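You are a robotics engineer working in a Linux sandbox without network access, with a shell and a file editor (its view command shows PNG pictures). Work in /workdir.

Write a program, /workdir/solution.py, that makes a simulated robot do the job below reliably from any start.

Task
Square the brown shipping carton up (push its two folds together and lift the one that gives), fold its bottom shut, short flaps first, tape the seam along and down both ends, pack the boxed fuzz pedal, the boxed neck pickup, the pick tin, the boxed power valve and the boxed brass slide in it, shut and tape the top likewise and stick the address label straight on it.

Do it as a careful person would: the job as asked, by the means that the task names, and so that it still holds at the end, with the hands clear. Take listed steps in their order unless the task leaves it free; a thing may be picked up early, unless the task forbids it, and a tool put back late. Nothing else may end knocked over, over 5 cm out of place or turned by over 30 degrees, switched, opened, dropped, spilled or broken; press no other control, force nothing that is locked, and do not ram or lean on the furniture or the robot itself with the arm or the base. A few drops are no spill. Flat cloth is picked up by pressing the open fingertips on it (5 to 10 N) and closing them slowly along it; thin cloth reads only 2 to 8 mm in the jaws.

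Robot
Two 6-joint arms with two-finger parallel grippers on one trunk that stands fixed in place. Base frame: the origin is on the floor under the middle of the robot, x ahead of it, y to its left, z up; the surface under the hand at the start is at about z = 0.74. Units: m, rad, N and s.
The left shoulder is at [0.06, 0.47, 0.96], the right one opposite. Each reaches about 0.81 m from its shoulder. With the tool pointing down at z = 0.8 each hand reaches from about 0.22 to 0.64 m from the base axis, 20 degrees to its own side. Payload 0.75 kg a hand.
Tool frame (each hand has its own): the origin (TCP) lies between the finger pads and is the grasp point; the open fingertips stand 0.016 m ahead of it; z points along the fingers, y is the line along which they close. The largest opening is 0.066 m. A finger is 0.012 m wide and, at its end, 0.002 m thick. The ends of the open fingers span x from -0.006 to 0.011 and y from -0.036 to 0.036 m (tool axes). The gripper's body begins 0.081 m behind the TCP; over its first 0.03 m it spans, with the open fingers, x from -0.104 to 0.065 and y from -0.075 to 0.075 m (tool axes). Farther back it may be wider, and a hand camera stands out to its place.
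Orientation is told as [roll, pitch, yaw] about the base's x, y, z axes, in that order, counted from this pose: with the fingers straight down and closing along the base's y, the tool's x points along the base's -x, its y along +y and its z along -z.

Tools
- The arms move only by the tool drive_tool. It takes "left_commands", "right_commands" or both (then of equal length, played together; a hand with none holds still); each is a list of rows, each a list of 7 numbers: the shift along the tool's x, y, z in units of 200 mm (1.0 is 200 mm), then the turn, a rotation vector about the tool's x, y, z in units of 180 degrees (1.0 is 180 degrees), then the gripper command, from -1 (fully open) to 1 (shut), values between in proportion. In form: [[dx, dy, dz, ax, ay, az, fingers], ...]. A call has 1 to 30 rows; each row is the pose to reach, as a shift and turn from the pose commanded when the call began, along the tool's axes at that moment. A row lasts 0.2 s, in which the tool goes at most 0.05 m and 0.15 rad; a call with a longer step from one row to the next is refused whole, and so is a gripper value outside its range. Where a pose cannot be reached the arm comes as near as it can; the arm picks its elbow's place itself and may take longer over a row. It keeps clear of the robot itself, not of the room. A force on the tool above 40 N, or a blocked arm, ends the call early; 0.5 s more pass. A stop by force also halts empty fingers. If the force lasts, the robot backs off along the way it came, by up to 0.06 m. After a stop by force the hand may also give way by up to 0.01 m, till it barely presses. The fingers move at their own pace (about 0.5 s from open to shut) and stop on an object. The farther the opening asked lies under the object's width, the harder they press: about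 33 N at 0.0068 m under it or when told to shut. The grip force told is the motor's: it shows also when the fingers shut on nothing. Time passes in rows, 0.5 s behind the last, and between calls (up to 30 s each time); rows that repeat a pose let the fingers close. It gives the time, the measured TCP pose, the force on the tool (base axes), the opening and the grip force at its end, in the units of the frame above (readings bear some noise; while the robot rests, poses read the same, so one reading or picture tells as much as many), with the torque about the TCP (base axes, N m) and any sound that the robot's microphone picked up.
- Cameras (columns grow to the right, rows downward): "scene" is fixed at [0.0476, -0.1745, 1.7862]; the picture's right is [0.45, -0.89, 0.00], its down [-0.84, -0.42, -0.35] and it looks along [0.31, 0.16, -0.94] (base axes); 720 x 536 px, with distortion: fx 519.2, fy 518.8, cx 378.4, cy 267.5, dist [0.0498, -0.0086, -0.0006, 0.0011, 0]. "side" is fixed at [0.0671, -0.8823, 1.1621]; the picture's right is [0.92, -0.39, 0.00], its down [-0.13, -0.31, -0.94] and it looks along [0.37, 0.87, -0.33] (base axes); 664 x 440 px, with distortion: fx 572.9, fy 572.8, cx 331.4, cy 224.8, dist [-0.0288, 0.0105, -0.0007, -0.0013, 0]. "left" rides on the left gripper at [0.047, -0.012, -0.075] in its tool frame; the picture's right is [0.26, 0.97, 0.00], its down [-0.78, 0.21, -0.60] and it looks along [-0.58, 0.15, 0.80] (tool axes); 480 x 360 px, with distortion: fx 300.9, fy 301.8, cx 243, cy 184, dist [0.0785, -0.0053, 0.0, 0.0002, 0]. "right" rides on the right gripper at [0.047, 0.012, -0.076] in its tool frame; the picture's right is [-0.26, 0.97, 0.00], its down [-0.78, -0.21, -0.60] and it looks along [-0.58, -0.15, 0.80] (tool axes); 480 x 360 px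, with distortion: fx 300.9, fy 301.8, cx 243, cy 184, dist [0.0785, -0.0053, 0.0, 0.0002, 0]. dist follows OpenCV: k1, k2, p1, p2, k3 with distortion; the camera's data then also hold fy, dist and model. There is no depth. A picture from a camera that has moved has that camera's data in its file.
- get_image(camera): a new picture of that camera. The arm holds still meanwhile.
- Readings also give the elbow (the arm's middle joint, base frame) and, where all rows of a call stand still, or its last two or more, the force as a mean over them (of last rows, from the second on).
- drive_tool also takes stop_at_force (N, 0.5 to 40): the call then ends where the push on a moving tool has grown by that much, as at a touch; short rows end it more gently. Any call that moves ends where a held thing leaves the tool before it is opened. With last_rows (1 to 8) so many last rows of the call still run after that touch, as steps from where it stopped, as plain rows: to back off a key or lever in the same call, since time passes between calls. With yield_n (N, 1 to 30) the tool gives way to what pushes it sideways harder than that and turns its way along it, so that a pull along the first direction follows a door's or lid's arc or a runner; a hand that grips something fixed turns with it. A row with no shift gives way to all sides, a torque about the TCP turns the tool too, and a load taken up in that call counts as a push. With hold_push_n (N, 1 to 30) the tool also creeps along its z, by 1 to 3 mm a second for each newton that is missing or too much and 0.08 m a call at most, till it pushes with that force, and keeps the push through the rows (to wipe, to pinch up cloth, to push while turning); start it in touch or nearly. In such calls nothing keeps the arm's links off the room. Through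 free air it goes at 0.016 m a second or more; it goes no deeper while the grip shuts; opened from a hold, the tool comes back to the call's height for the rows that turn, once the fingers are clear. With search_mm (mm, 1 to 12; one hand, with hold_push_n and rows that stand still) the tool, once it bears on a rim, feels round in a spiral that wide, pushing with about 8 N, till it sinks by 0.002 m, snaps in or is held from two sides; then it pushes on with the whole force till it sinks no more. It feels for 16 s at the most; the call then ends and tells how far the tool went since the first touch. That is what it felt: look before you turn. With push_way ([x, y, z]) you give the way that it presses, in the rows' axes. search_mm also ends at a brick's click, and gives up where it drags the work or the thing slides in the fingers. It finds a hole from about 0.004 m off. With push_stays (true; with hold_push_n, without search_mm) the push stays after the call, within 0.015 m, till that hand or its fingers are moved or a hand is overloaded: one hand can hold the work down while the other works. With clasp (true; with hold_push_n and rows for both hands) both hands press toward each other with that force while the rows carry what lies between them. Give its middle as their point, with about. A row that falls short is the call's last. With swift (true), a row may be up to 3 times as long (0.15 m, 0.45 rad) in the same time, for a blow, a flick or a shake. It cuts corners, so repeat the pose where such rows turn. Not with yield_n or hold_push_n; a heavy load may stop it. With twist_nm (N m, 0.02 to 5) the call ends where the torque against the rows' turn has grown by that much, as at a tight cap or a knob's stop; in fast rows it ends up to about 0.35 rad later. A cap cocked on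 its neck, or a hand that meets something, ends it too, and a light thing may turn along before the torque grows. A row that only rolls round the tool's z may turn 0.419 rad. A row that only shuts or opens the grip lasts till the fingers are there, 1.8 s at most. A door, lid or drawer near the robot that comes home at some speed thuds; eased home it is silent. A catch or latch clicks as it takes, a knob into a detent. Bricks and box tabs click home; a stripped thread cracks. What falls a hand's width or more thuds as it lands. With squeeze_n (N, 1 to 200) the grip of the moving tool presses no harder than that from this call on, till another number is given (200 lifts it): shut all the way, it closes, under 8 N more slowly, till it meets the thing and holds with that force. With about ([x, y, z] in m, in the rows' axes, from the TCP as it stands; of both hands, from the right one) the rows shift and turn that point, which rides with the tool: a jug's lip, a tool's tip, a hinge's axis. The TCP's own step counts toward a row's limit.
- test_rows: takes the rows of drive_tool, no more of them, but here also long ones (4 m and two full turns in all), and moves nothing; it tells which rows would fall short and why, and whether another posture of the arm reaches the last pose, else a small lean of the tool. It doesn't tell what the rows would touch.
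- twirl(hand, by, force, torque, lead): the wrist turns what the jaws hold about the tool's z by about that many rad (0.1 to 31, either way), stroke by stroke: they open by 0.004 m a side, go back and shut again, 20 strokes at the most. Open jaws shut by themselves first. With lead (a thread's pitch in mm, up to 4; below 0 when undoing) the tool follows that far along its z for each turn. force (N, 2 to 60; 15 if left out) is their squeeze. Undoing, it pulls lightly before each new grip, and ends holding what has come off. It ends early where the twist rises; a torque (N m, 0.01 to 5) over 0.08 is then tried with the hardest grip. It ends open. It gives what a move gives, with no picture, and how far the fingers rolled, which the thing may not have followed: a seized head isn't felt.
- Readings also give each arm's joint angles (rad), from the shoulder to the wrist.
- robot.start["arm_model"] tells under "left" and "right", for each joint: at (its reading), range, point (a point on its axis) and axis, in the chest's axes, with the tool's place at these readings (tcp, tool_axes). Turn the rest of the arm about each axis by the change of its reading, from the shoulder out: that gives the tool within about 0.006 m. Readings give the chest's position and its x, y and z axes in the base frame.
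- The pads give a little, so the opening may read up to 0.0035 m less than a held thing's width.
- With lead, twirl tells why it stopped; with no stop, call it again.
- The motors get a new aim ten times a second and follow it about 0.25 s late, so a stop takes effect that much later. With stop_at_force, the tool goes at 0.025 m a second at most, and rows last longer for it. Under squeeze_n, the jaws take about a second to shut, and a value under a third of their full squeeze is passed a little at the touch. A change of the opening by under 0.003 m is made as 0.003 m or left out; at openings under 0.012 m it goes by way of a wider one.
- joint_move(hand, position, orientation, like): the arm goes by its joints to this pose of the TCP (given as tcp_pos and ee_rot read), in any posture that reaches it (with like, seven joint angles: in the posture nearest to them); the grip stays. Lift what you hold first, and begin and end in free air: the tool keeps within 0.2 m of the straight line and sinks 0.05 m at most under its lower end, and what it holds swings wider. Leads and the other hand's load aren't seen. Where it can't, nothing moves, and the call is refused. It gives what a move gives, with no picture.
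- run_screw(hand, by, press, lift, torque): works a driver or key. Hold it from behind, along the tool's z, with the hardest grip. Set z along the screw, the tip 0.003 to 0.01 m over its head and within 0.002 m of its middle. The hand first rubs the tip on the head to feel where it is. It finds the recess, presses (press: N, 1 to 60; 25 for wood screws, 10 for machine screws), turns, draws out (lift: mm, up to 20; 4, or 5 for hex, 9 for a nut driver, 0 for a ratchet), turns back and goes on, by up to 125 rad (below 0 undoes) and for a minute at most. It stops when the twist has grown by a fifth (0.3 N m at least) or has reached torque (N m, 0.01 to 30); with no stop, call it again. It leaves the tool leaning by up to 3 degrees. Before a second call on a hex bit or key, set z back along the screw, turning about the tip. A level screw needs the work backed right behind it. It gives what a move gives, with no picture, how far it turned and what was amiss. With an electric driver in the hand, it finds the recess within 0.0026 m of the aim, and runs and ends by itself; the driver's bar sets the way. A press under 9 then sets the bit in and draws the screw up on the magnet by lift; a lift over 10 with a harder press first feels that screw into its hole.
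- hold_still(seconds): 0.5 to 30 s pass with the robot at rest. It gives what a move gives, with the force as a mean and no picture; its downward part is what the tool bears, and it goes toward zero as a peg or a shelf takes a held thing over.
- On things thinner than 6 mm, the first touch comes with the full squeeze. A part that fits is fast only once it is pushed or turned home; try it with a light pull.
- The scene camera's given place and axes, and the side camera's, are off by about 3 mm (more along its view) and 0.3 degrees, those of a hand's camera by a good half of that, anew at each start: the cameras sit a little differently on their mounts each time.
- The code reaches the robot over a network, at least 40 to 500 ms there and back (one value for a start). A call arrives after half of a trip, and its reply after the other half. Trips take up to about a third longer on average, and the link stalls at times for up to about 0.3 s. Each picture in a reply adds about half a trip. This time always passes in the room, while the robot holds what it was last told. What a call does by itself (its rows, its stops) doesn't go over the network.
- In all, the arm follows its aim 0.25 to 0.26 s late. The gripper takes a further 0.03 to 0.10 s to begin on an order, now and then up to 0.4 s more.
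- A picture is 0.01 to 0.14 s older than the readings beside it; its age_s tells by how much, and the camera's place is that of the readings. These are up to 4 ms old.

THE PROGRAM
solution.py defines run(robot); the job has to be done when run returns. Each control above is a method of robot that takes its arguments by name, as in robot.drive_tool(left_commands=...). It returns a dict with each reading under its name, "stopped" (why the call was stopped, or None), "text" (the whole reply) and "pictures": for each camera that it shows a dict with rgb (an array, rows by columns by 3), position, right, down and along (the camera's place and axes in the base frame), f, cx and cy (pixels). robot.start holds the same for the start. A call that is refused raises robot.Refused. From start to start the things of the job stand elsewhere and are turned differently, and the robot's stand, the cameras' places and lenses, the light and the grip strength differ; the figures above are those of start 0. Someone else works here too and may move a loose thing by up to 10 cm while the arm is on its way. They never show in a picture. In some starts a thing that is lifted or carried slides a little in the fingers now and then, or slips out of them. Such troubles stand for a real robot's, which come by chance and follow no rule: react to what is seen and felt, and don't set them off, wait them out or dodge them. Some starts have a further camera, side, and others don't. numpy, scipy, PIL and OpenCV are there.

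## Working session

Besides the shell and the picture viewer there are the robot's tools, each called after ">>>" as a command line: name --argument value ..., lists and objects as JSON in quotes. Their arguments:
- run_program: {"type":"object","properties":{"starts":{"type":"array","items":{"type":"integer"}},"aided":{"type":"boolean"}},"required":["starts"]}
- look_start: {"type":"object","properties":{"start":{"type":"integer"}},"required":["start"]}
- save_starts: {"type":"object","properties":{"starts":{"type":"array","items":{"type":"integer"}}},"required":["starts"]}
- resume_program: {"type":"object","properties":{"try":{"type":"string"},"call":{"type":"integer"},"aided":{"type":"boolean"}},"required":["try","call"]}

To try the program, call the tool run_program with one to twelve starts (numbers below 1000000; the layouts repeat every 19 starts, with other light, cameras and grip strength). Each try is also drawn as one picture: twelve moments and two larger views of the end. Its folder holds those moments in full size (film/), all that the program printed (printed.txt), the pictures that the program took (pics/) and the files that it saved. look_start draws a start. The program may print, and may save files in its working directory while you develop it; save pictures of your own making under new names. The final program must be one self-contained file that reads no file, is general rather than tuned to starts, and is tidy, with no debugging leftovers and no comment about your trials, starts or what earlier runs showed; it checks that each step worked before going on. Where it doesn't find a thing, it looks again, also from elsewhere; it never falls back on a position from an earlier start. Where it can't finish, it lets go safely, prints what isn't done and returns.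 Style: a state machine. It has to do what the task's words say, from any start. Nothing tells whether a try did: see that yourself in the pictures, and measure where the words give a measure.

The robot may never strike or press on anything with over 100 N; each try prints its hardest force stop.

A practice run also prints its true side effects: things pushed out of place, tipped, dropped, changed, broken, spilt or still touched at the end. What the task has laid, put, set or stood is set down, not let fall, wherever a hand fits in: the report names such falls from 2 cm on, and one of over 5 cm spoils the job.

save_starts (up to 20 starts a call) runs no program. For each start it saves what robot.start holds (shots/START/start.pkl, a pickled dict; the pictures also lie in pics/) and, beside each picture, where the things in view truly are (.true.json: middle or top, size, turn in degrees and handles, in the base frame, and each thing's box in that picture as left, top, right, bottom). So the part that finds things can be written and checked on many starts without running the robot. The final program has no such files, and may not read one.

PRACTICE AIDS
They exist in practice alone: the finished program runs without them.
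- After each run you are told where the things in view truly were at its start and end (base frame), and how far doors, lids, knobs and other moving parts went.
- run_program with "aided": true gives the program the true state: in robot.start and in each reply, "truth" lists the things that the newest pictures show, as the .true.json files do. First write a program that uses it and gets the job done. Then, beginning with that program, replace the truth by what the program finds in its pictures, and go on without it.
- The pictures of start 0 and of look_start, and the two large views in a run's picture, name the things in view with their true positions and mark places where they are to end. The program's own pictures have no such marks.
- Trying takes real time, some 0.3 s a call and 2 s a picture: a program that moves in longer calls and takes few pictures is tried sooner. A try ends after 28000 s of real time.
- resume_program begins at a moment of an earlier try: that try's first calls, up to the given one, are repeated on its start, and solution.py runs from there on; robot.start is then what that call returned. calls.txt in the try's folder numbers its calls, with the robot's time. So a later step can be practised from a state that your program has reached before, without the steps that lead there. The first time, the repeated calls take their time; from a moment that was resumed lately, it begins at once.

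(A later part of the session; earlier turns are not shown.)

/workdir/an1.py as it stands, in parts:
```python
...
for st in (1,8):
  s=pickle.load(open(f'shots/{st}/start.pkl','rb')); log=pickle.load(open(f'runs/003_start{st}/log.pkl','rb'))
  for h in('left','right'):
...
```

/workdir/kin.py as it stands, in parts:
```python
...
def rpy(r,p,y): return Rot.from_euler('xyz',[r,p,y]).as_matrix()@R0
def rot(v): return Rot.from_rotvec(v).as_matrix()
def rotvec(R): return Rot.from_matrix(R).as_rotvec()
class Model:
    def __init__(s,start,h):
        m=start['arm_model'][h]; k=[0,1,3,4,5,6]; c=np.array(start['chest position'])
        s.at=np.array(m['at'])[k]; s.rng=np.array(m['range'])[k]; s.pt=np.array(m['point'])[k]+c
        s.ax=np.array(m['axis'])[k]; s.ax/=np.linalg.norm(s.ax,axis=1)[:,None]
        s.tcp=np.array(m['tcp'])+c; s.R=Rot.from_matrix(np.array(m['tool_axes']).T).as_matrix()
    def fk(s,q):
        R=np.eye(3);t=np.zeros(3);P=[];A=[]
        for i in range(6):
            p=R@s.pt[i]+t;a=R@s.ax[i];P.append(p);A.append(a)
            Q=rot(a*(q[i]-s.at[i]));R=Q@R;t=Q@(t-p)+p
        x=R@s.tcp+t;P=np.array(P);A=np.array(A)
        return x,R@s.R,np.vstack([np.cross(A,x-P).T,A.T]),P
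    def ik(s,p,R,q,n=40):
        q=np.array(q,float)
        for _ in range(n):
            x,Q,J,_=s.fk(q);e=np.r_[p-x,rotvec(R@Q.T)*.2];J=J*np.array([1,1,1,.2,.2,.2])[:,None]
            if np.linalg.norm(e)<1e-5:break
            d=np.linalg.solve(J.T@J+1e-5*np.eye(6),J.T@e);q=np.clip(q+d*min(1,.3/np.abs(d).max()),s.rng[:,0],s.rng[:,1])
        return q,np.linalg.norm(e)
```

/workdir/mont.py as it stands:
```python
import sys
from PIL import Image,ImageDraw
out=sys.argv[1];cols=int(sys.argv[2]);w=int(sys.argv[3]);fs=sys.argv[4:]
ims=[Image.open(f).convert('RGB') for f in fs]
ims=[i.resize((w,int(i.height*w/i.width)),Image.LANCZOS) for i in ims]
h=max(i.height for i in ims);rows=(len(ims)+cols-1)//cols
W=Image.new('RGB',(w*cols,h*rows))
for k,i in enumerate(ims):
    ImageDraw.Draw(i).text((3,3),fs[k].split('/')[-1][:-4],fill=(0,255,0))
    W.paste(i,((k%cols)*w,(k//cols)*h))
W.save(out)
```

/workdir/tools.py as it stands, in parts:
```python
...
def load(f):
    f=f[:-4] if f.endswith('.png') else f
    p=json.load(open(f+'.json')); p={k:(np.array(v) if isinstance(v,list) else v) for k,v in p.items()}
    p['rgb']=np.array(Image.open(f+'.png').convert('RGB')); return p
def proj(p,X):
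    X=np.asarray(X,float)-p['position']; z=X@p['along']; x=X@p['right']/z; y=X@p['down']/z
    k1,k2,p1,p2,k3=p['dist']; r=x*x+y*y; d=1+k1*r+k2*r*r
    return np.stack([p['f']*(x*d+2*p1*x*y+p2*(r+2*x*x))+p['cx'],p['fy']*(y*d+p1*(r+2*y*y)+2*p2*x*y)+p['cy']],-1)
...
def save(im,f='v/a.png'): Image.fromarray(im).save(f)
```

View /workdir/v/a.png

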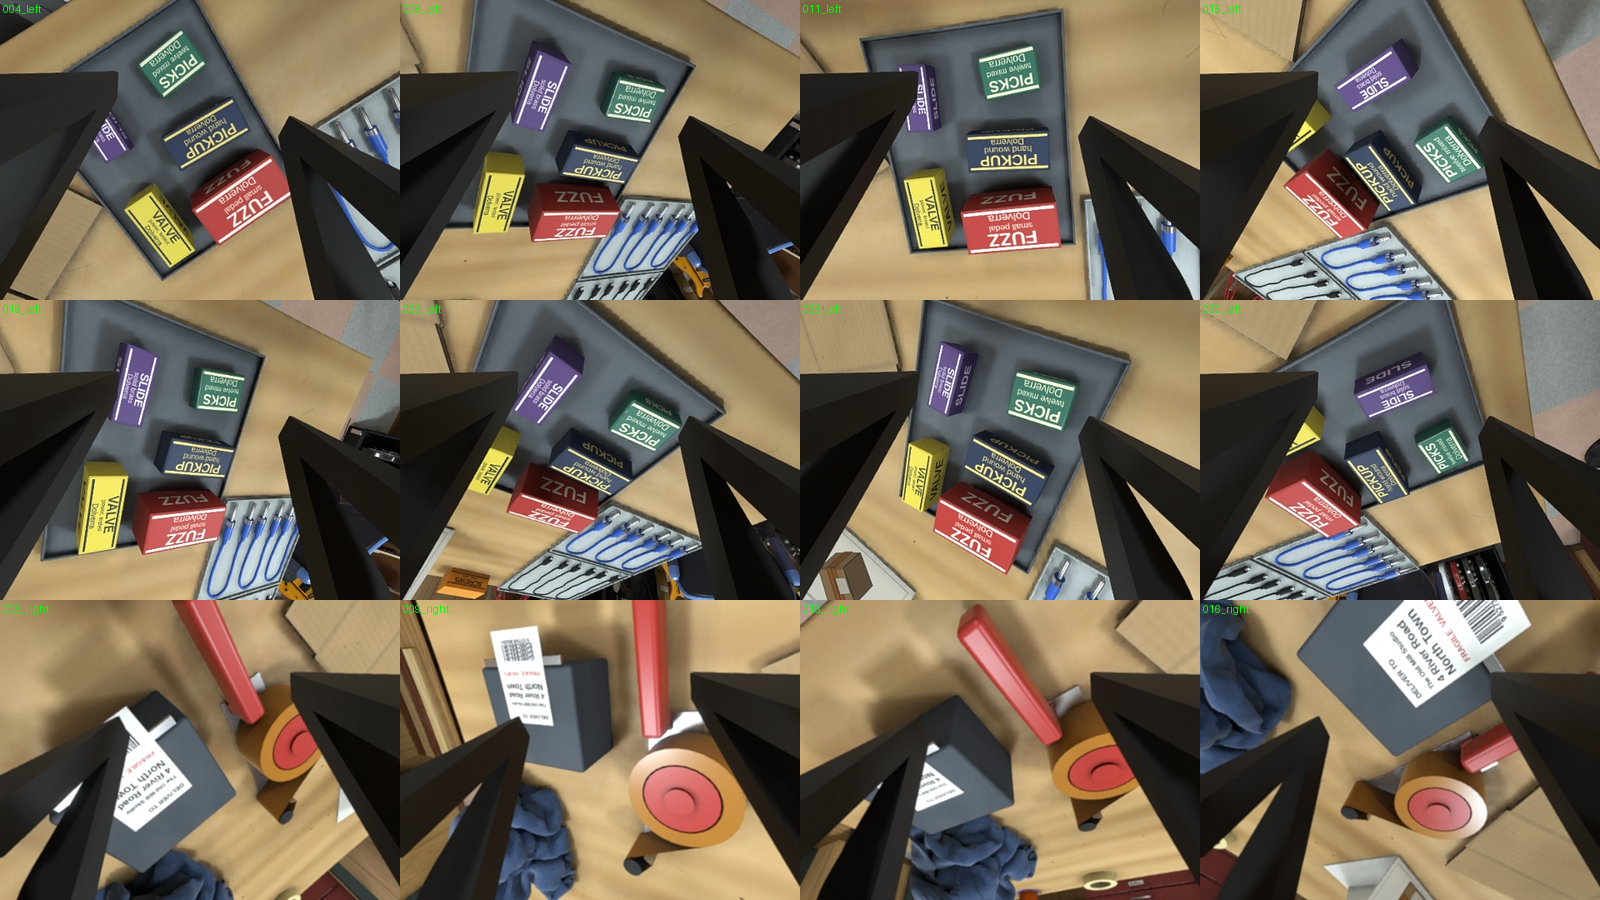

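```bash
cd /workdir; cat > an2.py <<'E'
from kin import *
from tools import *
import glob,sys
from scipy.optimize import least_squares
from scipy.ndimage import map_coordinates
np.set_printoptions(precision=1,suppress=True,linewidth=170)
def corners(o):
    c=np.array(o['centre']);s=np.array(o['size'])/2;R=rot([0,0,np.radians(o['yaw'])])
    return np.array([c+R@(s*[a,b,d]) for a in(-1,1) for b in(-1,1) for d in(-1,1)])
def cam(p,v):
    q=dict(p);R=rot(v[3:]);q['position']=p['position']+v[:3]
    for k in('right','down','along'):q[k]=R@p[k]
    return q
def fitcam(p,G):
    lab=cv2.GaussianBlur(cv2.cvtColor(p['rgb'],cv2.COLOR_RGB2LAB).astype(np.float32),(0,0),.8)*[.5,1,1]
    dark=cv2.dilate((p['rgb'].max(2)<38).astype(np.uint8),np.ones((7,7)))
    def edges(q):
        P=[];T=[]
        for o in G:
            C=corners(o);uv=proj(q,C).astype(np.float32);h=cv2.convexHull(uv,returnPoints=False)[:,0]
            for a,b in zip(h,np.roll(h,1)):
                for t in np.linspace(.15,.85,8):P.append(C[a]*(1-t)+C[b]*t);T.append((C[b]-C[a])*.01)
        return np.array(P),np.array(T)
    g=np.sqrt(sum(cv2.Sobel(lab[...,c],-1,1,0)**2+cv2.Sobel(lab[...,c],-1,0,1)**2 for c in(1,2)));g=cv2.GaussianBlur(np.minimum(g,60),(0,0),2)
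    P,T=edges(p);best=(-1,)
    for a in np.radians(np.arange(-6,6.1,1.5)):
        uv0=proj(cam(p,np.r_[0,0,0,a*p['along']]),P)
        for du in range(-45,46,2):
            for dv in range(-45,46,2):
                u=np.clip(uv0[:,0]+du,0,479).astype(int);v=np.clip(uv0[:,1]+dv,0,359).astype(int);s=g[v,u].sum()
                if s>best[0]:best=(s,a,du,dv)
    _,a,du,dv=best;v=np.r_[0,0,0,a*p['along']-du/301*p['down']+dv/301*p['right']]
    for w in(8,6,4,3,2,2):
        q=cam(p,v);P,T=edges(q);uv=proj(q,P);t=proj(q,P+T)-uv;n=np.c_[-t[:,1],t[:,0]];n/=np.linalg.norm(n,axis=1)[:,None]
        k=np.arange(-w-.5,w+.6,.25);S=uv[:,None]+k[None,:,None]*n[:,None]
        I=np.stack([map_coordinates(lab[...,c],[S[...,1],S[...,0]],order=1) for c in range(3)],-1)
        D=np.linalg.norm(I[:,4:]-I[:,:-4],axis=2);j=D.argmax(1);off=k[2:-2][j]
        ok=(D.max(1)>3)&(uv>5).all(1)&(uv<[475,355]).all(1);ok[ok]&=dark[uv[ok,1].astype(int),uv[ok,0].astype(int)]==0
        tgt=uv+off[:,None]*n
        r=least_squares(lambda v:((proj(cam(p,v),P[ok])-tgt[ok])*n[ok]).sum(1),v,loss='cauchy',f_scale=.6,x_scale=.01);v=r.x
    return v,np.median(np.abs(r.fun)),ok.sum()
if __name__=='__main__':
  out=[]
  for st in (1,8):
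    G=[o for o in json.load(open(f'shots/{st}/pics/000_scene.true.json'))['things'] if 'boxed' in o['name'] or 'tin' in o['name']]
    s=pickle.load(open(f'shots/{st}/start.pkl','rb')); log=pickle.load(open(f'runs/003_start{st}/log.pkl','rb'));M=Model(s,'left')
    for f,(cmd,r) in zip(sorted(glob.glob(f'runs/003_start{st}/pics/*left.png'))[1:],log[1:]):
        p=load(f);v,e,n=fitcam(p,G);x=np.array(r['left_tcp_pos']);q=np.array(r['left_joint angles'])[[0,1,3,4,5,6]]
        xt=rot(v[3:])@(x-p['position'])+p['position']+v[:3];_,R,J,_=M.fk(q)
        dq=np.linalg.solve(J,np.r_[xt-x,v[3:]])
        print(st,f[-12:-9],'%.2f'%e,n,'dtcp',(xt-x)*1e3,'drot',np.degrees(v[3:]),'tool',np.degrees(R.T@v[3:]),'dq',np.degrees(dq),'q',np.degrees(q).round())
        out.append((st,q,xt-x,v[3:],e))
  pickle.dump(out,open('cal1.pkl','wb'))
E
python3 an2.py
```

```text
1 004 0.74 159 dtcp [ 2.9 -6.8  4.4] drot [1.7 2.4 3.1] tool [ 2.   2.8 -2.5] dq [ 0.1  3.2 -5.1  1.   5.2  2.5] q [ 30.  23.  80.  -8. 102. -18.]
1 008 0.51 149 dtcp [-0.1  2.9  2.8] drot [0.  2.  3.2] tool [-0.1  2.9 -2.4] dq [-1.4  0.5 -1.2  2.1  2.2  0.8] q [51. 19. 95. -9. 84. 59.]
1 011 0.47 158 dtcp [ 0.9 -7.8  6.1] drot [1.6 2.1 2.9] tool [ 0.5  2.1 -3.3] dq [ 0.8  1.7 -3.2  0.6  3.5  4.3] q [20. 15. 94.  7. 92. -6.]
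1 015 0.41 133 dtcp [3.2 2.1 0.1] drot [0.1 3.2 3.3] tool [-2.1  1.6 -3.7] dq [-1.7  1.2 -1.9  3.   2.9 -0.3] q [ 47.  -7. 131.  -4.  38.  84.]
1 019 0.49 143 dtcp [0.4 6.3 3. ] drot [-0.   1.8  1.7] tool [ 0.3  2.3 -0.7] dq [-1.3 -0.1 -0.1  1.3  1.4 -0. ] q [ 45.  33.  70.  -5. 107.  48.]
1 023 0.46 128 dtcp [0.3 4.4 3.1] drot [-0.3  2.5  3.6] tool [-1.1  2.6 -3.4] dq [-1.8 -0.  -1.1  3.2  2.3 -0.5] q [ 55.   3. 121. -14.  54.  80.]
1 026 0.58 178 dtcp [ 7.4 -4.5  9.7] drot [-0.   3.7  2.3] tool [ 0.7  2.3 -3.6] dq [ 0.3  1.9 -4.  -0.2  4.1  4.9] q [  6.  -2. 125.  29.  67. -12.]
1 030 0.74 134 dtcp [0.6 7.8 7.3] drot [-2.   2.6  3.1] tool [-0.8  3.5 -2.8] dq [-2.3 -1.3  0.3  3.5  1.1 -0.5] q [50. 21. 91. -5. 74. 98.]
1 033 0.58 129 dtcp [  4.7 -10.2   7.8] drot [1.3 3.7 2.9] tool [-1.5  1.4 -4.4] dq [ 1.6  1.8 -3.9 -0.8  3.1  7.1] q [ 15.   1. 116.  31.  68.  31.]
1 037 0.99 101 dtcp [  7.  -11.  -26.5] drot [6.7 6.9 4.4] tool [-10.4  -1.   -1.8] dq [-1.2  9.7 -9.   7.8  7.9 -4.9] q [ 61.   4. 124. -28.  42. 127.]
1 040 0.29 95 dtcp [ 4.7  4.1 -0.8] drot [0.1 2.3 4. ] tool [-2.   1.3 -4. ] dq [-2.   0.9 -1.5  3.5  1.9 -0.9] q [ 56.  -8. 140. -24.  34.  93.]
1 044 0.57 151 dtcp [10.1  4.3 22. ] drot [-2.1  7.3  2.1] tool [-2.8  5.8 -4.5] dq [-4.8  2.  -6.7  4.6 11.  -1.5] q [ 31.  -4. 121.  20.  52.  63.]
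1 047 0.67 143 dtcp [0.2 3.4 2.8] drot [-0.1  1.9  3.2] tool [-0.2  2.9 -2.2] dq [-1.4  0.3 -1.   2.   1.9  0.9] q [51. 25. 86. -8. 91. 65.]
1 051 0.95 156 dtcp [9.3 1.7 6.1] drot [-0.2  4.2  2.9] tool [-0.1  4.8 -1.8] dq [-2.1  3.9 -6.8  3.2  6.1  1.5] q [ 35.  38.  59.   8. 112.  54.]
8 004 0.39 128 dtcp [0.2 0.7 6.3] drot [ 2.   0.4 -1.9] tool [-1.8  1.8  1.3] dq [ 1.1 -0.1 -0.6 -2.1  1.4 -0.6] q [ 12.  13.  96. -16.  93. -34.]
8 008 0.46 96 dtcp [-1.   1.2  1.1] drot [ 2.  -0.5 -3.1] tool [-2.  -1.7  2.6] dq [ 1.5 -0.2  0.5 -2.3  0.3 -0.5] q [ 33.   2. 119. -14.  74.  45.]
8 011 0.47 122 dtcp [ 1.4 -4.8 10. ] drot [ 3.1  2.1 -1.9] tool [-2.4  3.4  0.7] dq [ 2.5  0.9 -2.8 -2.7  3.9  1.6] q [ -1.  11. 100.  -0.  91. -26.]
8 015 0.97 110 dtcp [-3.3 16.7 12.6] drot [-4.4 15.1 -4.4] tool [-4.5 15.7  0.2] dq [-14.    5.5  -9.2  15.1  20.7 -24.5] q [ 15. -23. 146.  11.  41.  41.]
8 018 0.30 108 dtcp [-1.6 -0.1  3.5] drot [ 1.8 -0.2 -2.7] tool [-2.4 -1.3  1.7] dq [ 1.4 -0.3  0.2 -2.1  0.7 -0.7] q [ 30.  16.  98. -12.  94.  36.]
8 022 0.52 95 dtcp [-1.9 -0.8 12.9] drot [ 1.7  1.8 -3. ] tool [-1.5  1.1  3.4] dq [ 0.6 -0.9 -2.4  0.7  5.2 -3.8] q [ 31. -16. 142. -13.  48.  56.]
8 025 0.52 143 dtcp [-2.8 -2.6 15.3] drot [ 2.9  2.7 -3. ] tool [-3.   3.9  1.1] dq [ 2.8 -1.2 -2.7 -4.   4.3  3.7] q [-22.   1. 121.  21.  77. -34.]
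8 029 0.41 82 dtcp [-0.8 -0.1  1.5] drot [ 1.6 -0.7 -3. ] tool [-0.3 -1.9  2.9] dq [ 1.2 -0.2  0.1 -2.   0.3 -0.9] q [ 33.   4. 116.  -7.  65.  83.]
8 032 0.54 109 dtcp [ 1.4 -5.4  8. ] drot [ 1.7  2.2 -2. ] tool [-3.1  1.5  0.6] dq [ 2.4  0.7 -2.9 -2.3  3.1  2.9] q [-11.  -1. 118.  24.  79.  10.]
8 036 0.28 75 dtcp [ 1.2 -1.5  0.6] drot [ 2.  -0.6 -3.1] tool [-0.1 -0.9  3.6] dq [ 1.   0.4 -0.3 -1.9  0.5 -1.1] q [ 39. -16. 147. -24.  33. 105.]
8 039 0.42 87 dtcp [-1.1 -5.5  0.2] drot [ 2.7  0.1 -2.2] tool [-1.8 -0.1  3. ] dq [ 4.3  0.8 -0.8 -5.9  1.2  6.1] q [ 20. -29. 157.  -2.  31.  40.]
8 043 0.80 93 dtcp [-8.  12.  10.6] drot [-0.9 14.  -4.3] tool [-9.3 11.3 -0.7] dq [-3.6  6.9 -9.3 -2.2 18.  -0.8] q [  1. -12. 129.  23.  62.  34.]
8 046 0.31 94 dtcp [-0.7  0.7  1.1] drot [ 1.9 -0.5 -2.9] tool [-1.9 -1.9  2.3] dq [ 1.4 -0.1  0.3 -2.2  0.3 -0.5] q [ 35.   7. 113. -14.  79.  52.]
8 050 0.51 99 dtcp [ 3.  -3.6  3.8] drot [ 2.6  1.3 -2.8] tool [-3.8 -0.3  1.5] dq [ 1.7  1.9 -3.1 -2.4  3.3 -0.5] q [ 19.  23.  84.  -0. 103.  37.]
```

```bash
cd /workdir; python3 - <<'E'
from an2 import *
ims=[]
for st,k in((8,25),(8,11),(8,46),(1,26),(1,33),(1,47)):
    G=[o for o in json.load(open(f'shots/{st}/pics/000_scene.true.json'))['things'] if 'boxed' in o['name'] or 'tin' in o['name']]
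    p=load(f'runs/003_start{st}/pics/{k:03d}_left');v,e,n=fitcam(p,G);q=cam(p,v);im=p['rgb'].copy()
    for o in G:
        for u in proj(q,corners(o)): cv2.circle(im,tuple(np.round(u).astype(int)),1,(0,255,255),-1)
    ims.append(im)
save(np.vstack([np.hstack(ims[:3]),np.hstack(ims[3:])]))
E
```

```text
(no output)
```

View /workdir/v/a.png

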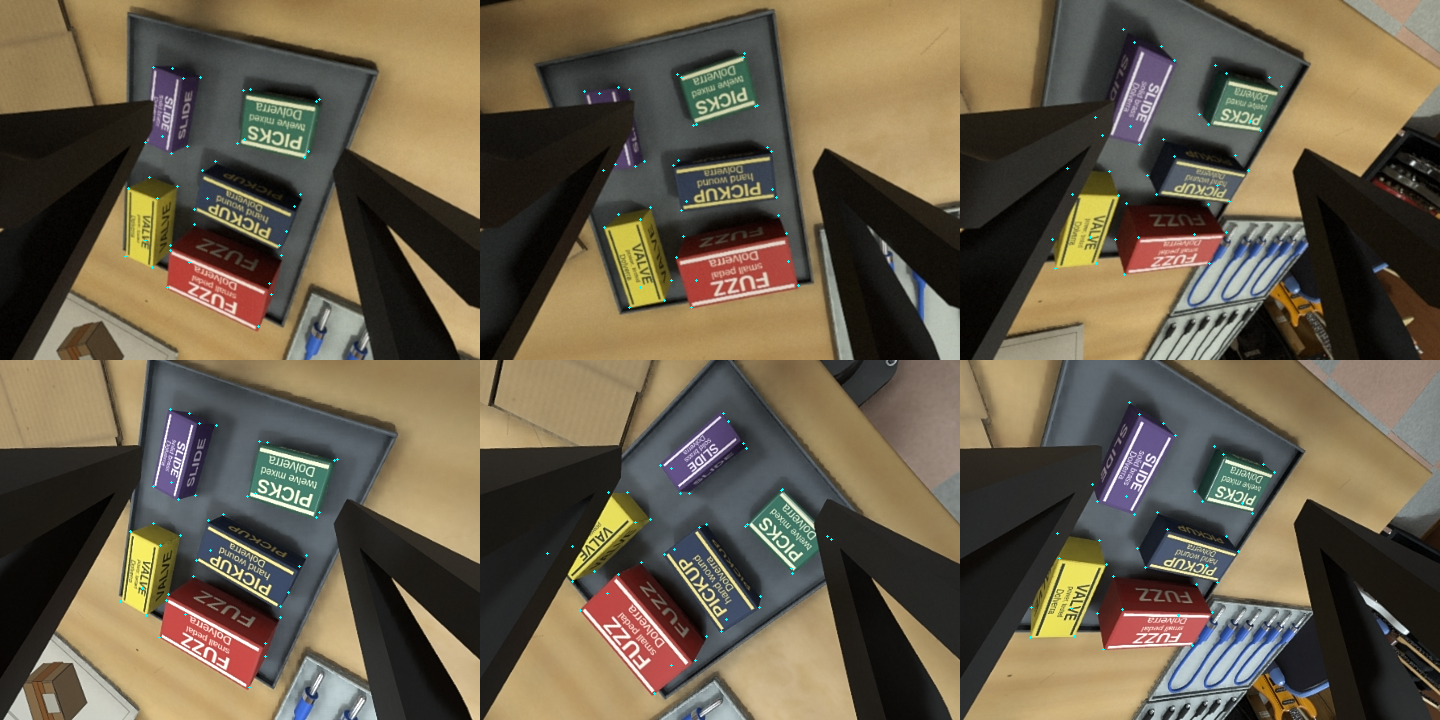

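```bash
cd /workdir; python3 - <<'E'
import re
s=open('an2.py').read()
s=s.replace("P=[];T=[]\n        for o in G:","P=[];T=[];global CH;CH=[]\n        for o in G:")
s=s.replace("T.append((C[b]-C[a])*.01)","T.append((C[b]-C[a])*.01);CH.append([*COL[o['name']],*o['centre']])")
s=s.replace("def corners","COL={'boxed fuzz pedal':(.85,.5),'boxed neck pickup':(.2,-.98),'pick tin':(-.95,.3),'boxed power valve':(-.15,.98),'boxed brass slide':(.7,-.7)}\ndef corners")
s=s.replace("        k=np.arange(-w","        ch=np.array(CH);n*=np.sign(((proj(q,ch[:,2:])-uv)*n).sum(1))[:,None]\n        k=np.arange(-w")
s=s.replace("D=np.linalg.norm(I[:,4:]-I[:,:-4],axis=2);j=D.argmax(1)","Cc=(I[...,1:]*ch[:,None,:2]).sum(2);D=Cc[:,4:]-Cc[:,:-4];j=(D*(np.cumsum(D>.45*D.max(1,keepdims=True),1)<=7)).argmax(1)")
s=s.replace("'q',np.degrees(q).round())","'q',np.degrees(q).round()) if e<.6 else 0")
open('an2.py','w').write(s)
E
python3 an2.py
```

```text
1 004 0.24 128 dtcp [ 0.1  1.7 -0.8] drot [-0.6  1.6  2.7] tool [ 2.6  0.6 -1.8] dq [-1.2  0.8 -1.   1.8  1.4  1.1] q [ 30.  23.  80.  -8. 102. -18.]
1 008 0.27 123 dtcp [0.1 3.7 1.8] drot [-0.3  2.   3.3] tool [ 0.2  3.  -2.4] dq [-1.5  0.3 -0.8  2.2  1.7  0.7] q [51. 19. 95. -9. 84. 59.]
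1 011 0.21 143 dtcp [-0.4 -0.7  0.1] drot [-0.5  1.7  2.8] tool [ 2.   0.9 -2.4] dq [-0.8  0.7 -0.6  1.7  1.1  1.7] q [20. 15. 94.  7. 92. -6.]
1 015 0.23 112 dtcp [-1.5  3.2 -2.9] drot [-0.5  1.5  3.3] tool [-0.7  0.5 -3.5] dq [-0.5  0.1  0.3  0.9  0.3  2.3] q [ 47.  -7. 131.  -4.  38.  84.]
1 019 0.28 139 dtcp [0.3 3.9 1.3] drot [-0.   1.6  2.7] tool [ 0.6  2.6 -1.6] dq [-1.3  0.3 -0.5  1.7  1.4  1. ] q [ 45.  33.  70.  -5. 107.  48.]
1 023 0.24 99 dtcp [0.4 4.8 0.6] drot [-0.4  2.2  3.6] tool [-1.   2.3 -3.4] dq [-1.7  0.1 -0.6  2.7  1.5  0.1] q [ 55.   3. 121. -14.  54.  80.]
1 026 0.27 160 dtcp [ 2.9 -2.8  3.7] drot [-0.9  2.3  2.5] tool [ 1.4  1.  -3.1] dq [-0.4  0.9 -1.4  1.1  1.8  2.5] q [  6.  -2. 125.  29.  67. -12.]
1 030 0.25 109 dtcp [ 0.8  3.7 -0.4] drot [-0.1  2.4  3.4] tool [-2.   2.1 -3. ] dq [-1.4  0.7 -1.   2.3  1.9  1. ] q [50. 21. 91. -5. 74. 98.]
1 033 0.23 118 dtcp [1.9 0.3 1. ] drot [-1.5  2.6  2.3] tool [ 1.1  2.1 -2.9] dq [-1.3  1.  -0.6  2.1  1.5  0.9] q [ 15.   1. 116.  31.  68.  31.]
1 037 0.34 31 dtcp [-16.2   4.1 -12.7] drot [-2.4  3.7  1.9] tool [-1.6  3.6 -2.8] dq [-0.1 -0.6  2.8  4.6 -2.8 -0.1] q [ 61.   4. 124. -28.  42. 127.]
1 040 0.19 71 dtcp [ 2.8  5.1 -1.3] drot [-0.2  2.   3.8] tool [-1.6  1.1 -3.8] dq [-1.7  0.4 -0.7  2.9  1.3 -0.3] q [ 56.  -8. 140. -24.  34.  93.]
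1 044 0.25 133 dtcp [1.5 1.9 1.2] drot [-1.4  3.2  2.7] tool [-0.5  2.4 -3.6] dq [-1.8  0.8 -0.9  2.8  2.2  0.2] q [ 31.  -4. 121.  20.  52.  63.]
1 047 0.25 118 dtcp [0.  3.8 2.2] drot [-0.2  1.9  3.2] tool [-0.2  2.9 -2.2] dq [-1.4  0.3 -0.8  2.1  1.7  0.8] q [51. 25. 86. -8. 91. 65.]
1 051 0.24 124 dtcp [1.7 2.3 2. ] drot [0.2 2.3 2.2] tool [-0.1  2.7 -1.6] dq [-1.1  1.4 -2.   1.8  2.5  1.5] q [ 35.  38.  59.   8. 112.  54.]
8 004 0.25 105 dtcp [-1.7  0.9  5. ] drot [ 1.9  0.5 -1.8] tool [-1.6  1.8  1.2] dq [ 1.  -0.3 -0.1 -1.9  1.1 -0.5] q [ 12.  13.  96. -16.  93. -34.]
8 008 0.43 85 dtcp [-0.4 -2.5  3.6] drot [ 1.9  0.2 -2.2] tool [-2.  -0.7  2. ] dq [ 1.6  0.4 -0.9 -1.5  1.7 -0.1] q [ 33.   2. 119. -14.  74.  45.]
8 011 0.23 97 dtcp [-4.1 -1.6  3.7] drot [ 2.1  0.7 -1.8] tool [-2.   1.8  0.9] dq [ 1.5 -0.5  0.2 -2.1  1.   0.5] q [ -1.  11. 100.  -0.  91. -26.]
8 015 0.57 43 dtcp [-4.7 11.4 -9.9] drot [-3.7 10.6 -3.2] tool [-2.6 11.4  0.1] dq [-10.2   6.   -3.7  12.9   9.6 -19.8] q [ 15. -23. 146.  11.  41.  41.]
8 018 0.47 93 dtcp [ 0.6 -3.   4. ] drot [ 1.7  0.4 -1.7] tool [-2.2 -0.3  1.1] dq [ 1.2  0.7 -1.3 -1.4  1.8 -0.3] q [ 30.  16.  98. -12.  94.  36.]
8 022 0.25 78 dtcp [-1.4 -3.9  3.4] drot [ 2.2  0.3 -2.4] tool [-1.7 -0.4  2.7] dq [ 2.4  0.4 -1.1 -1.9  2.3  0.7] q [ 31. -16. 142. -13.  48.  56.]
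8 025 0.33 123 dtcp [-7.6 -5.8  6.4] drot [ 2.6  1.  -2.2] tool [-2.7  2.   1.2] dq [ 2.4 -2.2  0.5 -2.7  0.9  2.1] q [-22.   1. 121.  21.  77. -34.]
8 029 0.22 62 dtcp [ 2.1 -4.6 -0.1] drot [ 2.4  0.1 -2. ] tool [-1.5 -1.8  2. ] dq [ 1.7  1.5 -1.7 -2.   1.7  0.5] q [ 33.   4. 116.  -7.  65.  83.]
8 032 0.17 92 dtcp [-4.3 -1.9  1.7] drot [ 1.   0.8 -2.3] tool [-2.   0.8  1.5] dq [ 1.2 -0.2 -0.4 -1.6  1.3  0. ] q [-11.  -1. 118.  24.  79.  10.]
8 036 0.22 50 dtcp [-2.7 -5.9  6.7] drot [ 1.3 -0.2 -2.3] tool [-0.1 -0.3  2.6] dq [ 2.1 -0.7 -1.  -0.3  2.4 -0.8] q [ 39. -16. 147. -24.  33. 105.]
8 039 0.22 62 dtcp [-0.3 -6.6 -3.8] drot [ 3.6 -0.5 -2.5] tool [-2.3 -1.   3.7] dq [ 5.9  1.7 -0.3 -9.  -0.5  9.6] q [ 20. -29. 157.  -2.  31.  40.]
8 043 0.38 30 dtcp [-31.8  12.4   4. ] drot [-2.   7.2 -4.5] tool [-4.1  7.4  1.7] dq [-4.2 -0.9  0.3  0.6 10.4 -5.8] q [  1. -12. 129.  23.  62.  34.]
8 046 0.27 79 dtcp [ 0.  -3.4  3.6] drot [ 2.   0.2 -2. ] tool [-2.1 -1.   1.7] dq [ 1.6  0.7 -1.1 -1.5  1.8 -0.1] q [ 35.   7. 113. -14.  79.  52.]
8 050 0.19 92 dtcp [-0.3 -5.9  1.6] drot [ 2.6  0.5 -1.8] tool [-3.1 -0.7  0.4] dq [ 2.   1.1 -1.6 -2.   1.8  0.9] q [ 19.  23.  84.  -0. 103.  37.]
```

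```bash
cd /workdir
cat kin.py > solution.py; cat >> solution.py <<'E'
import pickle
def run(robot):
    s=robot.start
    cmd={h:[np.array(s[h+'_tcp_pos']),rpy(*s[h+'_ee_rot'])] for h in('left','right')}
    def go(T,g=-1,**kw):
        n=1;D={}
        for h,(p,R) in T.items():
            p=np.array(p);p0,Rr=cmd[h]
            d=Rr.T@(p-p0); w=rotvec(Rr.T@R);D[h]=d,w
            n=max(n,int(max(np.linalg.norm(d)/.04,np.linalg.norm(w)/.13))+1); cmd[h]=[p,R]
        r=robot.drive_tool(**{h+'_commands':[[float(x) for x in [*(d*k/n/.2),*(w*k/n/np.pi),g]] for k in range(1,n+1)] for h,(d,w) in D.items()},**kw)
        print('GO',[(h,np.round(T[h][0],4),r[h+'_tcp_pos'],r[h+'_ee_rot'],r[h+'_ft_force']) for h in T],r['stopped'],r['time_s'],set(r)-set(s))
        i=r['text'].find('time_s')
        if i>0: print(r['text'][:i])
        if r['stopped']: print(r['text'])
        return r
    # right camera looks level toward +y at the left gripper
    Rr=rpy(0,0,np.pi/2); Rr=rot([.94,0,0])@Rr
    go({'left':([.38,.08,.93],rpy(0,0,0)),'right':([.38,-.2,1.0],Rr)})
    robot.get_image(camera='right')
    go({'left':([.38,.08,.93],rpy(0,0,np.pi/2))}); robot.get_image(camera='right')
    go({'left':([.38,.08,.93],rpy(0,0,np.pi/2))},1);go({'left':([.38,.08,.93],rpy(0,0,np.pi/2))},1); robot.get_image(camera='right')
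    go({'left':([.38,.08,.93],rpy(0,0,0))},1); robot.get_image(camera='right')
    robot.get_image(camera='side')
    go({'right':([.38,-.3,1.0],rpy(0,0,0))})
    for z in(.80,.77): go({'left':([.6,.2,z+.1*(z>.79)],rpy(0,0,0))},1)
    go({'left':([.6,.2,.74],rpy(0,0,0))},1,stop_at_force=8)
    go({'left':([.6,.2,.74],rpy(0,0,0))},1)
    go({'left':([.6,.2,.735],rpy(0,0,0))},1)
    go({'left':([.6,.2,.73],rpy(0,0,0))},1)
    go({'left':([.6,.2,.79],rpy(0,0,0))},1)
    go({'left':([.6,.1,.85],rpy(0,0,0))},1)
    go({'left':([.6,-.05,.85],rpy(0,0,0))},1)
    go({'left':([.6,.2,.85],rpy(0,0,0))},1)
E
```

```text
(no output)
```

>>> run_program --starts '[11]'

```text
start 11: the program ran to its end; ended at 28 s after 21 calls; force stops 0; side effects: none; picture: runs/004_start11/film.png
truly, at the start (base frame, m): brown shipping carton middle [0.384, 0.023, 0.742], turned -85.0 degrees; boxed fuzz pedal middle [0.515, 0.307, 0.768], turned -88.0 degrees; brown shipping carton inside top [0.339, 0.019, 0.813], turned -85.0 degrees; boxed neck pickup middle [0.432, 0.312, 0.759], turned -93.0 degrees; pick tin middle [0.35, 0.322, 0.754], turned -85.0 degrees; boxed power valve middle [0.495, 0.209, 0.762], turned 1.0 degrees; boxed brass slide middle [0.365, 0.22, 0.759], turned -4.0 degrees; address label middle [0.362, -0.45, 0.815], turned -90.0 degrees; brown shipping carton back bottom flap middle [0.309, -0.124, 0.751], turned to 0.0 degrees (shut 90.0, open 0.0); order tray middle [0.43, 0.272, 0.746], turned -90.0 degrees; brown shipping carton right bottom flap middle [0.316, -0.153, 0.744], turned to -0.0 degrees (shut 90.0, open 0.0); brown shipping carton front bottom flap middle [0.298, 0.016, 0.742], turned to 0.0 degrees (shut 90.0,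 open 0.0); brown shipping carton back wall middle [0.395, -0.117, 0.751], turned to 178.0 degrees (shut 90.0, open 0.0); brown shipping carton left bottom flap middle [0.299, 0.046, 0.748], turned to 0.0 degrees (shut 90.0, open 0.0); brown shipping carton left wall middle [0.381, 0.053, 0.748], turned to 2.0 degrees (shut 90.0, open 0.0); brown shipping carton left top flap middle [0.463, 0.06, 0.748], turned to 0.0 degrees (shut 90.0, open 0.0)
truly, at the end (base frame, m): brown shipping carton middle [0.384, 0.023, 0.742], turned -85.0 degrees; boxed fuzz pedal middle [0.513, 0.308, 0.768], turned -89.0 degrees; brown shipping carton inside top [0.339, 0.019, 0.813], turned -85.0 degrees; boxed neck pickup middle [0.43, 0.314, 0.759], turned -94.0 degrees; pick tin middle [0.349, 0.325, 0.754], turned -86.0 degrees; boxed power valve middle [0.492, 0.21, 0.762], turned 0.0 degrees; boxed brass slide middle [0.362, 0.222, 0.759], turned -5.0 degrees; address label middle [0.362, -0.45, 0.815], turned -90.0 degrees; patch plug middle [0.548, 0.416, 0.75], turned -90.0 degrees; patch plug middle [0.548, 0.456, 0.75], turned -90.0 degrees; patch plug middle [0.548, 0.488, 0.75], turned -90.0 degrees; patch lead middle [0.647, 0.437, 0.747]; patch lead tray middle [0.612, 0.508, 0.745], turned -90.0 degrees; patch plug middle [0.548, 0.528, 0.75], turned -90.0 degrees; patch lead middle [0.647, 0.509, 0.747]; patch plug middle [0.548, 0.56, 0.75], turned -90.0 degrees
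truly, parts that move: brown shipping carton back bottom flap turns from 90 (shut) to 0 (open) degrees: 0 at the start, 0 to 0 on the way, 0 at the end; brown shipping carton right bottom flap turns from 90 (shut) to 0 (open) degrees: -0 at the start, -0 to -0 on the way, -0 at the end; brown shipping carton front bottom flap turns from 90 (shut) to 0 (open) degrees: 0 at the start, 0 to 0 on the way, 0 at the end; brown shipping carton back wall turns from 90 (shut) to 0 (open) degrees: 178 at the start, 178 to 178 on the way, 178 at the end; brown shipping carton left bottom flap turns from 90 (shut) to 0 (open) degrees: 0 at the start, 0 to 0 on the way, 0 at the end; brown shipping carton left wall turns from 90 (shut) to 0 (open) degrees: 2 at the start, 2 to 2 on the way, 2 at the end; brown shipping carton left top flap turns from 90 (shut) to 0 (open) degrees: 0 at the start, 0 to 0 on the way, 0 at the end; brown shipping carton front top flap turns from 90 (shut) to 0 (open) degrees: 0 at the start, 0 to 0 on the way, 0 at the end
force on the tool changed by as much as was asked; the commanded pose now lies on the row's line, as far along as the tool got 21.1 {'stopped in row 1 (left hand)', "left joints allow a turn about the tool's z of"}
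time_s: 21.1
left_tcp_pos: [0.5778, 0.1867, 0.755]
left_ee_rot: [-0.002, -0.004, 0.004]
left_ft_force: [6.9, -3.8, 1.2]
left_ft_torque: [-0.04, 0.02, -0.01]
left_finger_gap: 0.0
left_grasp_force: 20.0
left_joint angles: [0.501, 1.154, 0.0, 0.66, 0.0, 1.325, 0.504]
left_elbow: [0.322, 0.3271, 1.0269]
right_tcp_pos: [0.378, -0.3006, 0.9987]
right_ee_rot: [0.011, 0.004, 0.005]
right_ft_force: [-0.1, -0.2, -0.6]
right_ft_torque: [0.05, -0.05, 0.1]
right_finger_gap: 0.0659
right_grasp_force: 0.2
right_joint angles: [0.483, 0.023, 0.0, 1.751, 0.012, 1.368, 0.476]
right_elbow: [0.1192, -0.439, 1.2591]
left joints allow a turn about the tool's z of: [3.491, -2.443]
chest position: [-0.0002, -0.0, 0.9599]
chest axes: [[1.0, 0.0, 0.0001], [0.0, 1.0, 0.0], [-0.0001, 0.0, 1.0]]
stopped in row 1 (left hand): the force on the tool changed by as much as was asked; the commanded pose now lies on the row's line, as far along as the tool got
GO [('left', array([0.6 , 0.2 , 0.74]), [0.5766, 0.1876, 0.7548], [0.002, 0.005, 0.002], [-0.7, 0.2, -0.8])] None 21.8 {'right_mean force', "left joints allow a turn about the tool's z of", 'left_mean force'}
GO [('left', array([0.6  , 0.2  , 0.735]), [0.5771, 0.1873, 0.7549], [0.0, 0.001, 0.002], [1.2, -1.3, 1.6])] None 22.6 {"left joints allow a turn about the tool's z of"}
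GO [('left', array([0.6 , 0.2 , 0.73]), [0.5772, 0.1873, 0.7548], [0.0, 0.0, 0.002], [-1.9, 1.1, 7.3])] None 23.4 {"left joints allow a turn about the tool's z of"}
GO [('left', array([0.6 , 0.2 , 0.79]), [0.5707, 0.1905, 0.7927], [0.015, 0.028, 0.002], [0.5, -0.2, -2.8])] None 24.4 {"left joints allow a turn about the tool's z of"}
GO [('left', array([0.6 , 0.1 , 0.85]), [0.575, 0.1567, 0.8302], [-0.004, -0.007, -0.011], [-2.5, 1.7, 0.7])] None 25.3 {'left hand out of reach, approached as far as the arm can', "left joints allow a turn about the tool's z of"}
GO [('left', array([ 0.6 , -0.05,  0.85]), [0.574, 0.1569, 0.827], [-0.002, 0.002, -0.002], [-4.0, 2.5, 1.2])] None 26.1 {'left hand out of reach, approached as far as the arm can', "left joints allow a turn about the tool's z of"}
GO [('left', array([0.6 , 0.2 , 0.85]), [0.5716, 0.4043, 0.8151], [-0.01, 0.019, 0.007], [7.6, -1.1, -0.5])] None 28.1 {"left joints allow a turn about the tool's z of"}
```

```bash
cd /workdir; head -12 runs/004_start11/printed.txt | cut -c1-330; python3 mont.py v/a.png 2 720 $(ls runs/004_start11/pics/*right.png | tail -4); python3 -c "
from PIL import Image; i=Image.open('runs/004_start11/film.png'); print(i.size, Image.open('runs/004_start11/film/00_0s.png').size); i.resize((1200,int(i.height*1200/i.width))).save('v/b.png')"
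```

```text
GO [('left', array([0.38, 0.08, 0.93]), [0.3805, 0.0823, 0.9303], [0.007, 0.001, 0.0], [-2.9, 3.6, -0.8]), ('right', array([ 0.38, -0.2 ,  1.  ]), [0.3771, -0.2002, 1.0003], [0.01, -0.946, 1.559], [-3.5, -0.5, 0.0])] None 3.4 {"right joints allow a turn about the tool's z of", "left joints allow a turn about the tool's z of"}
GO [('left', array([0.38, 0.08, 0.93]), [0.38, 0.0817, 0.9302], [0.003, -0.007, 1.562], [-4.2, 6.0, -0.2])] None 6.7 {"left joints allow a turn about the tool's z of"}
GO [('left', array([0.38, 0.08, 0.93]), [0.3808, 0.081, 0.9308], [0.002, -0.005, 1.567], [-4.8, 6.3, -1.4])] None 8.0 {'right_mean force', "left joints allow a turn about the tool's z of", 'left_mean force'}
GO [('left', array([0.38, 0.08, 0.93]), [0.3809, 0.0809, 0.9308], [0.002, -0.005, 1.567], [-4.2, 5.7, -1.4])] None 8.8 {'right_mean force', "left joints allow a turn about the tool's z of", 'left_mean force'}
GO [('left', array([0.38, 0.08, 0.93]), [0.382, 0.0808, 0.9298], [0.003, -0.005, 0.014], [-2.5, 0.5, -0.2])] None 12.0 {"left joints allow a turn about the tool's z of"}
GO [('right', array([ 0.38, -0.3 ,  1.  ]), [0.3771, -0.3004, 0.9983], [0.012, 0.005, 0.005], [-3.1, -3.1, -1.8])] None 15.6 {"right joints allow a turn about the tool's z of"}
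GO [('left', array([0.6, 0.2, 0.9]), [0.576, 0.1875, 0.9043], [0.0, -0.002, 0.007], [-2.9, 1.2, 0.1])] None 17.6 {'left hand out of reach, approached as far as the arm can', "left joints allow a turn about the tool's z of"}
GO [('left', array([0.6 , 0.2 , 0.77]), [0.578, 0.1866, 0.7757], [-0.002, -0.004, 0.005], [1.3, -1.6, 1.6])] None 19.1 {"left joints allow a turn about the tool's z of"}
GO [('left', array([0.6 , 0.2 , 0.74]), [0.5778, 0.1867, 0.755], [-0.002, -0.004, 0.004], [6.9, -3.8, 1.2])] stopped in row 1 (left hand): the force on the tool changed by as much as was asked; the commanded pose now lies on the row's line, as far along as the tool got 21.1 {'stopped in row 1 (left hand)', "left joints allow a t
time_s: 21.1
left_tcp_pos: [0.5778, 0.1867, 0.755]
left_ee_rot: [-0.002, -0.004, 0.004]
(1280, 1000) (640, 400)
```

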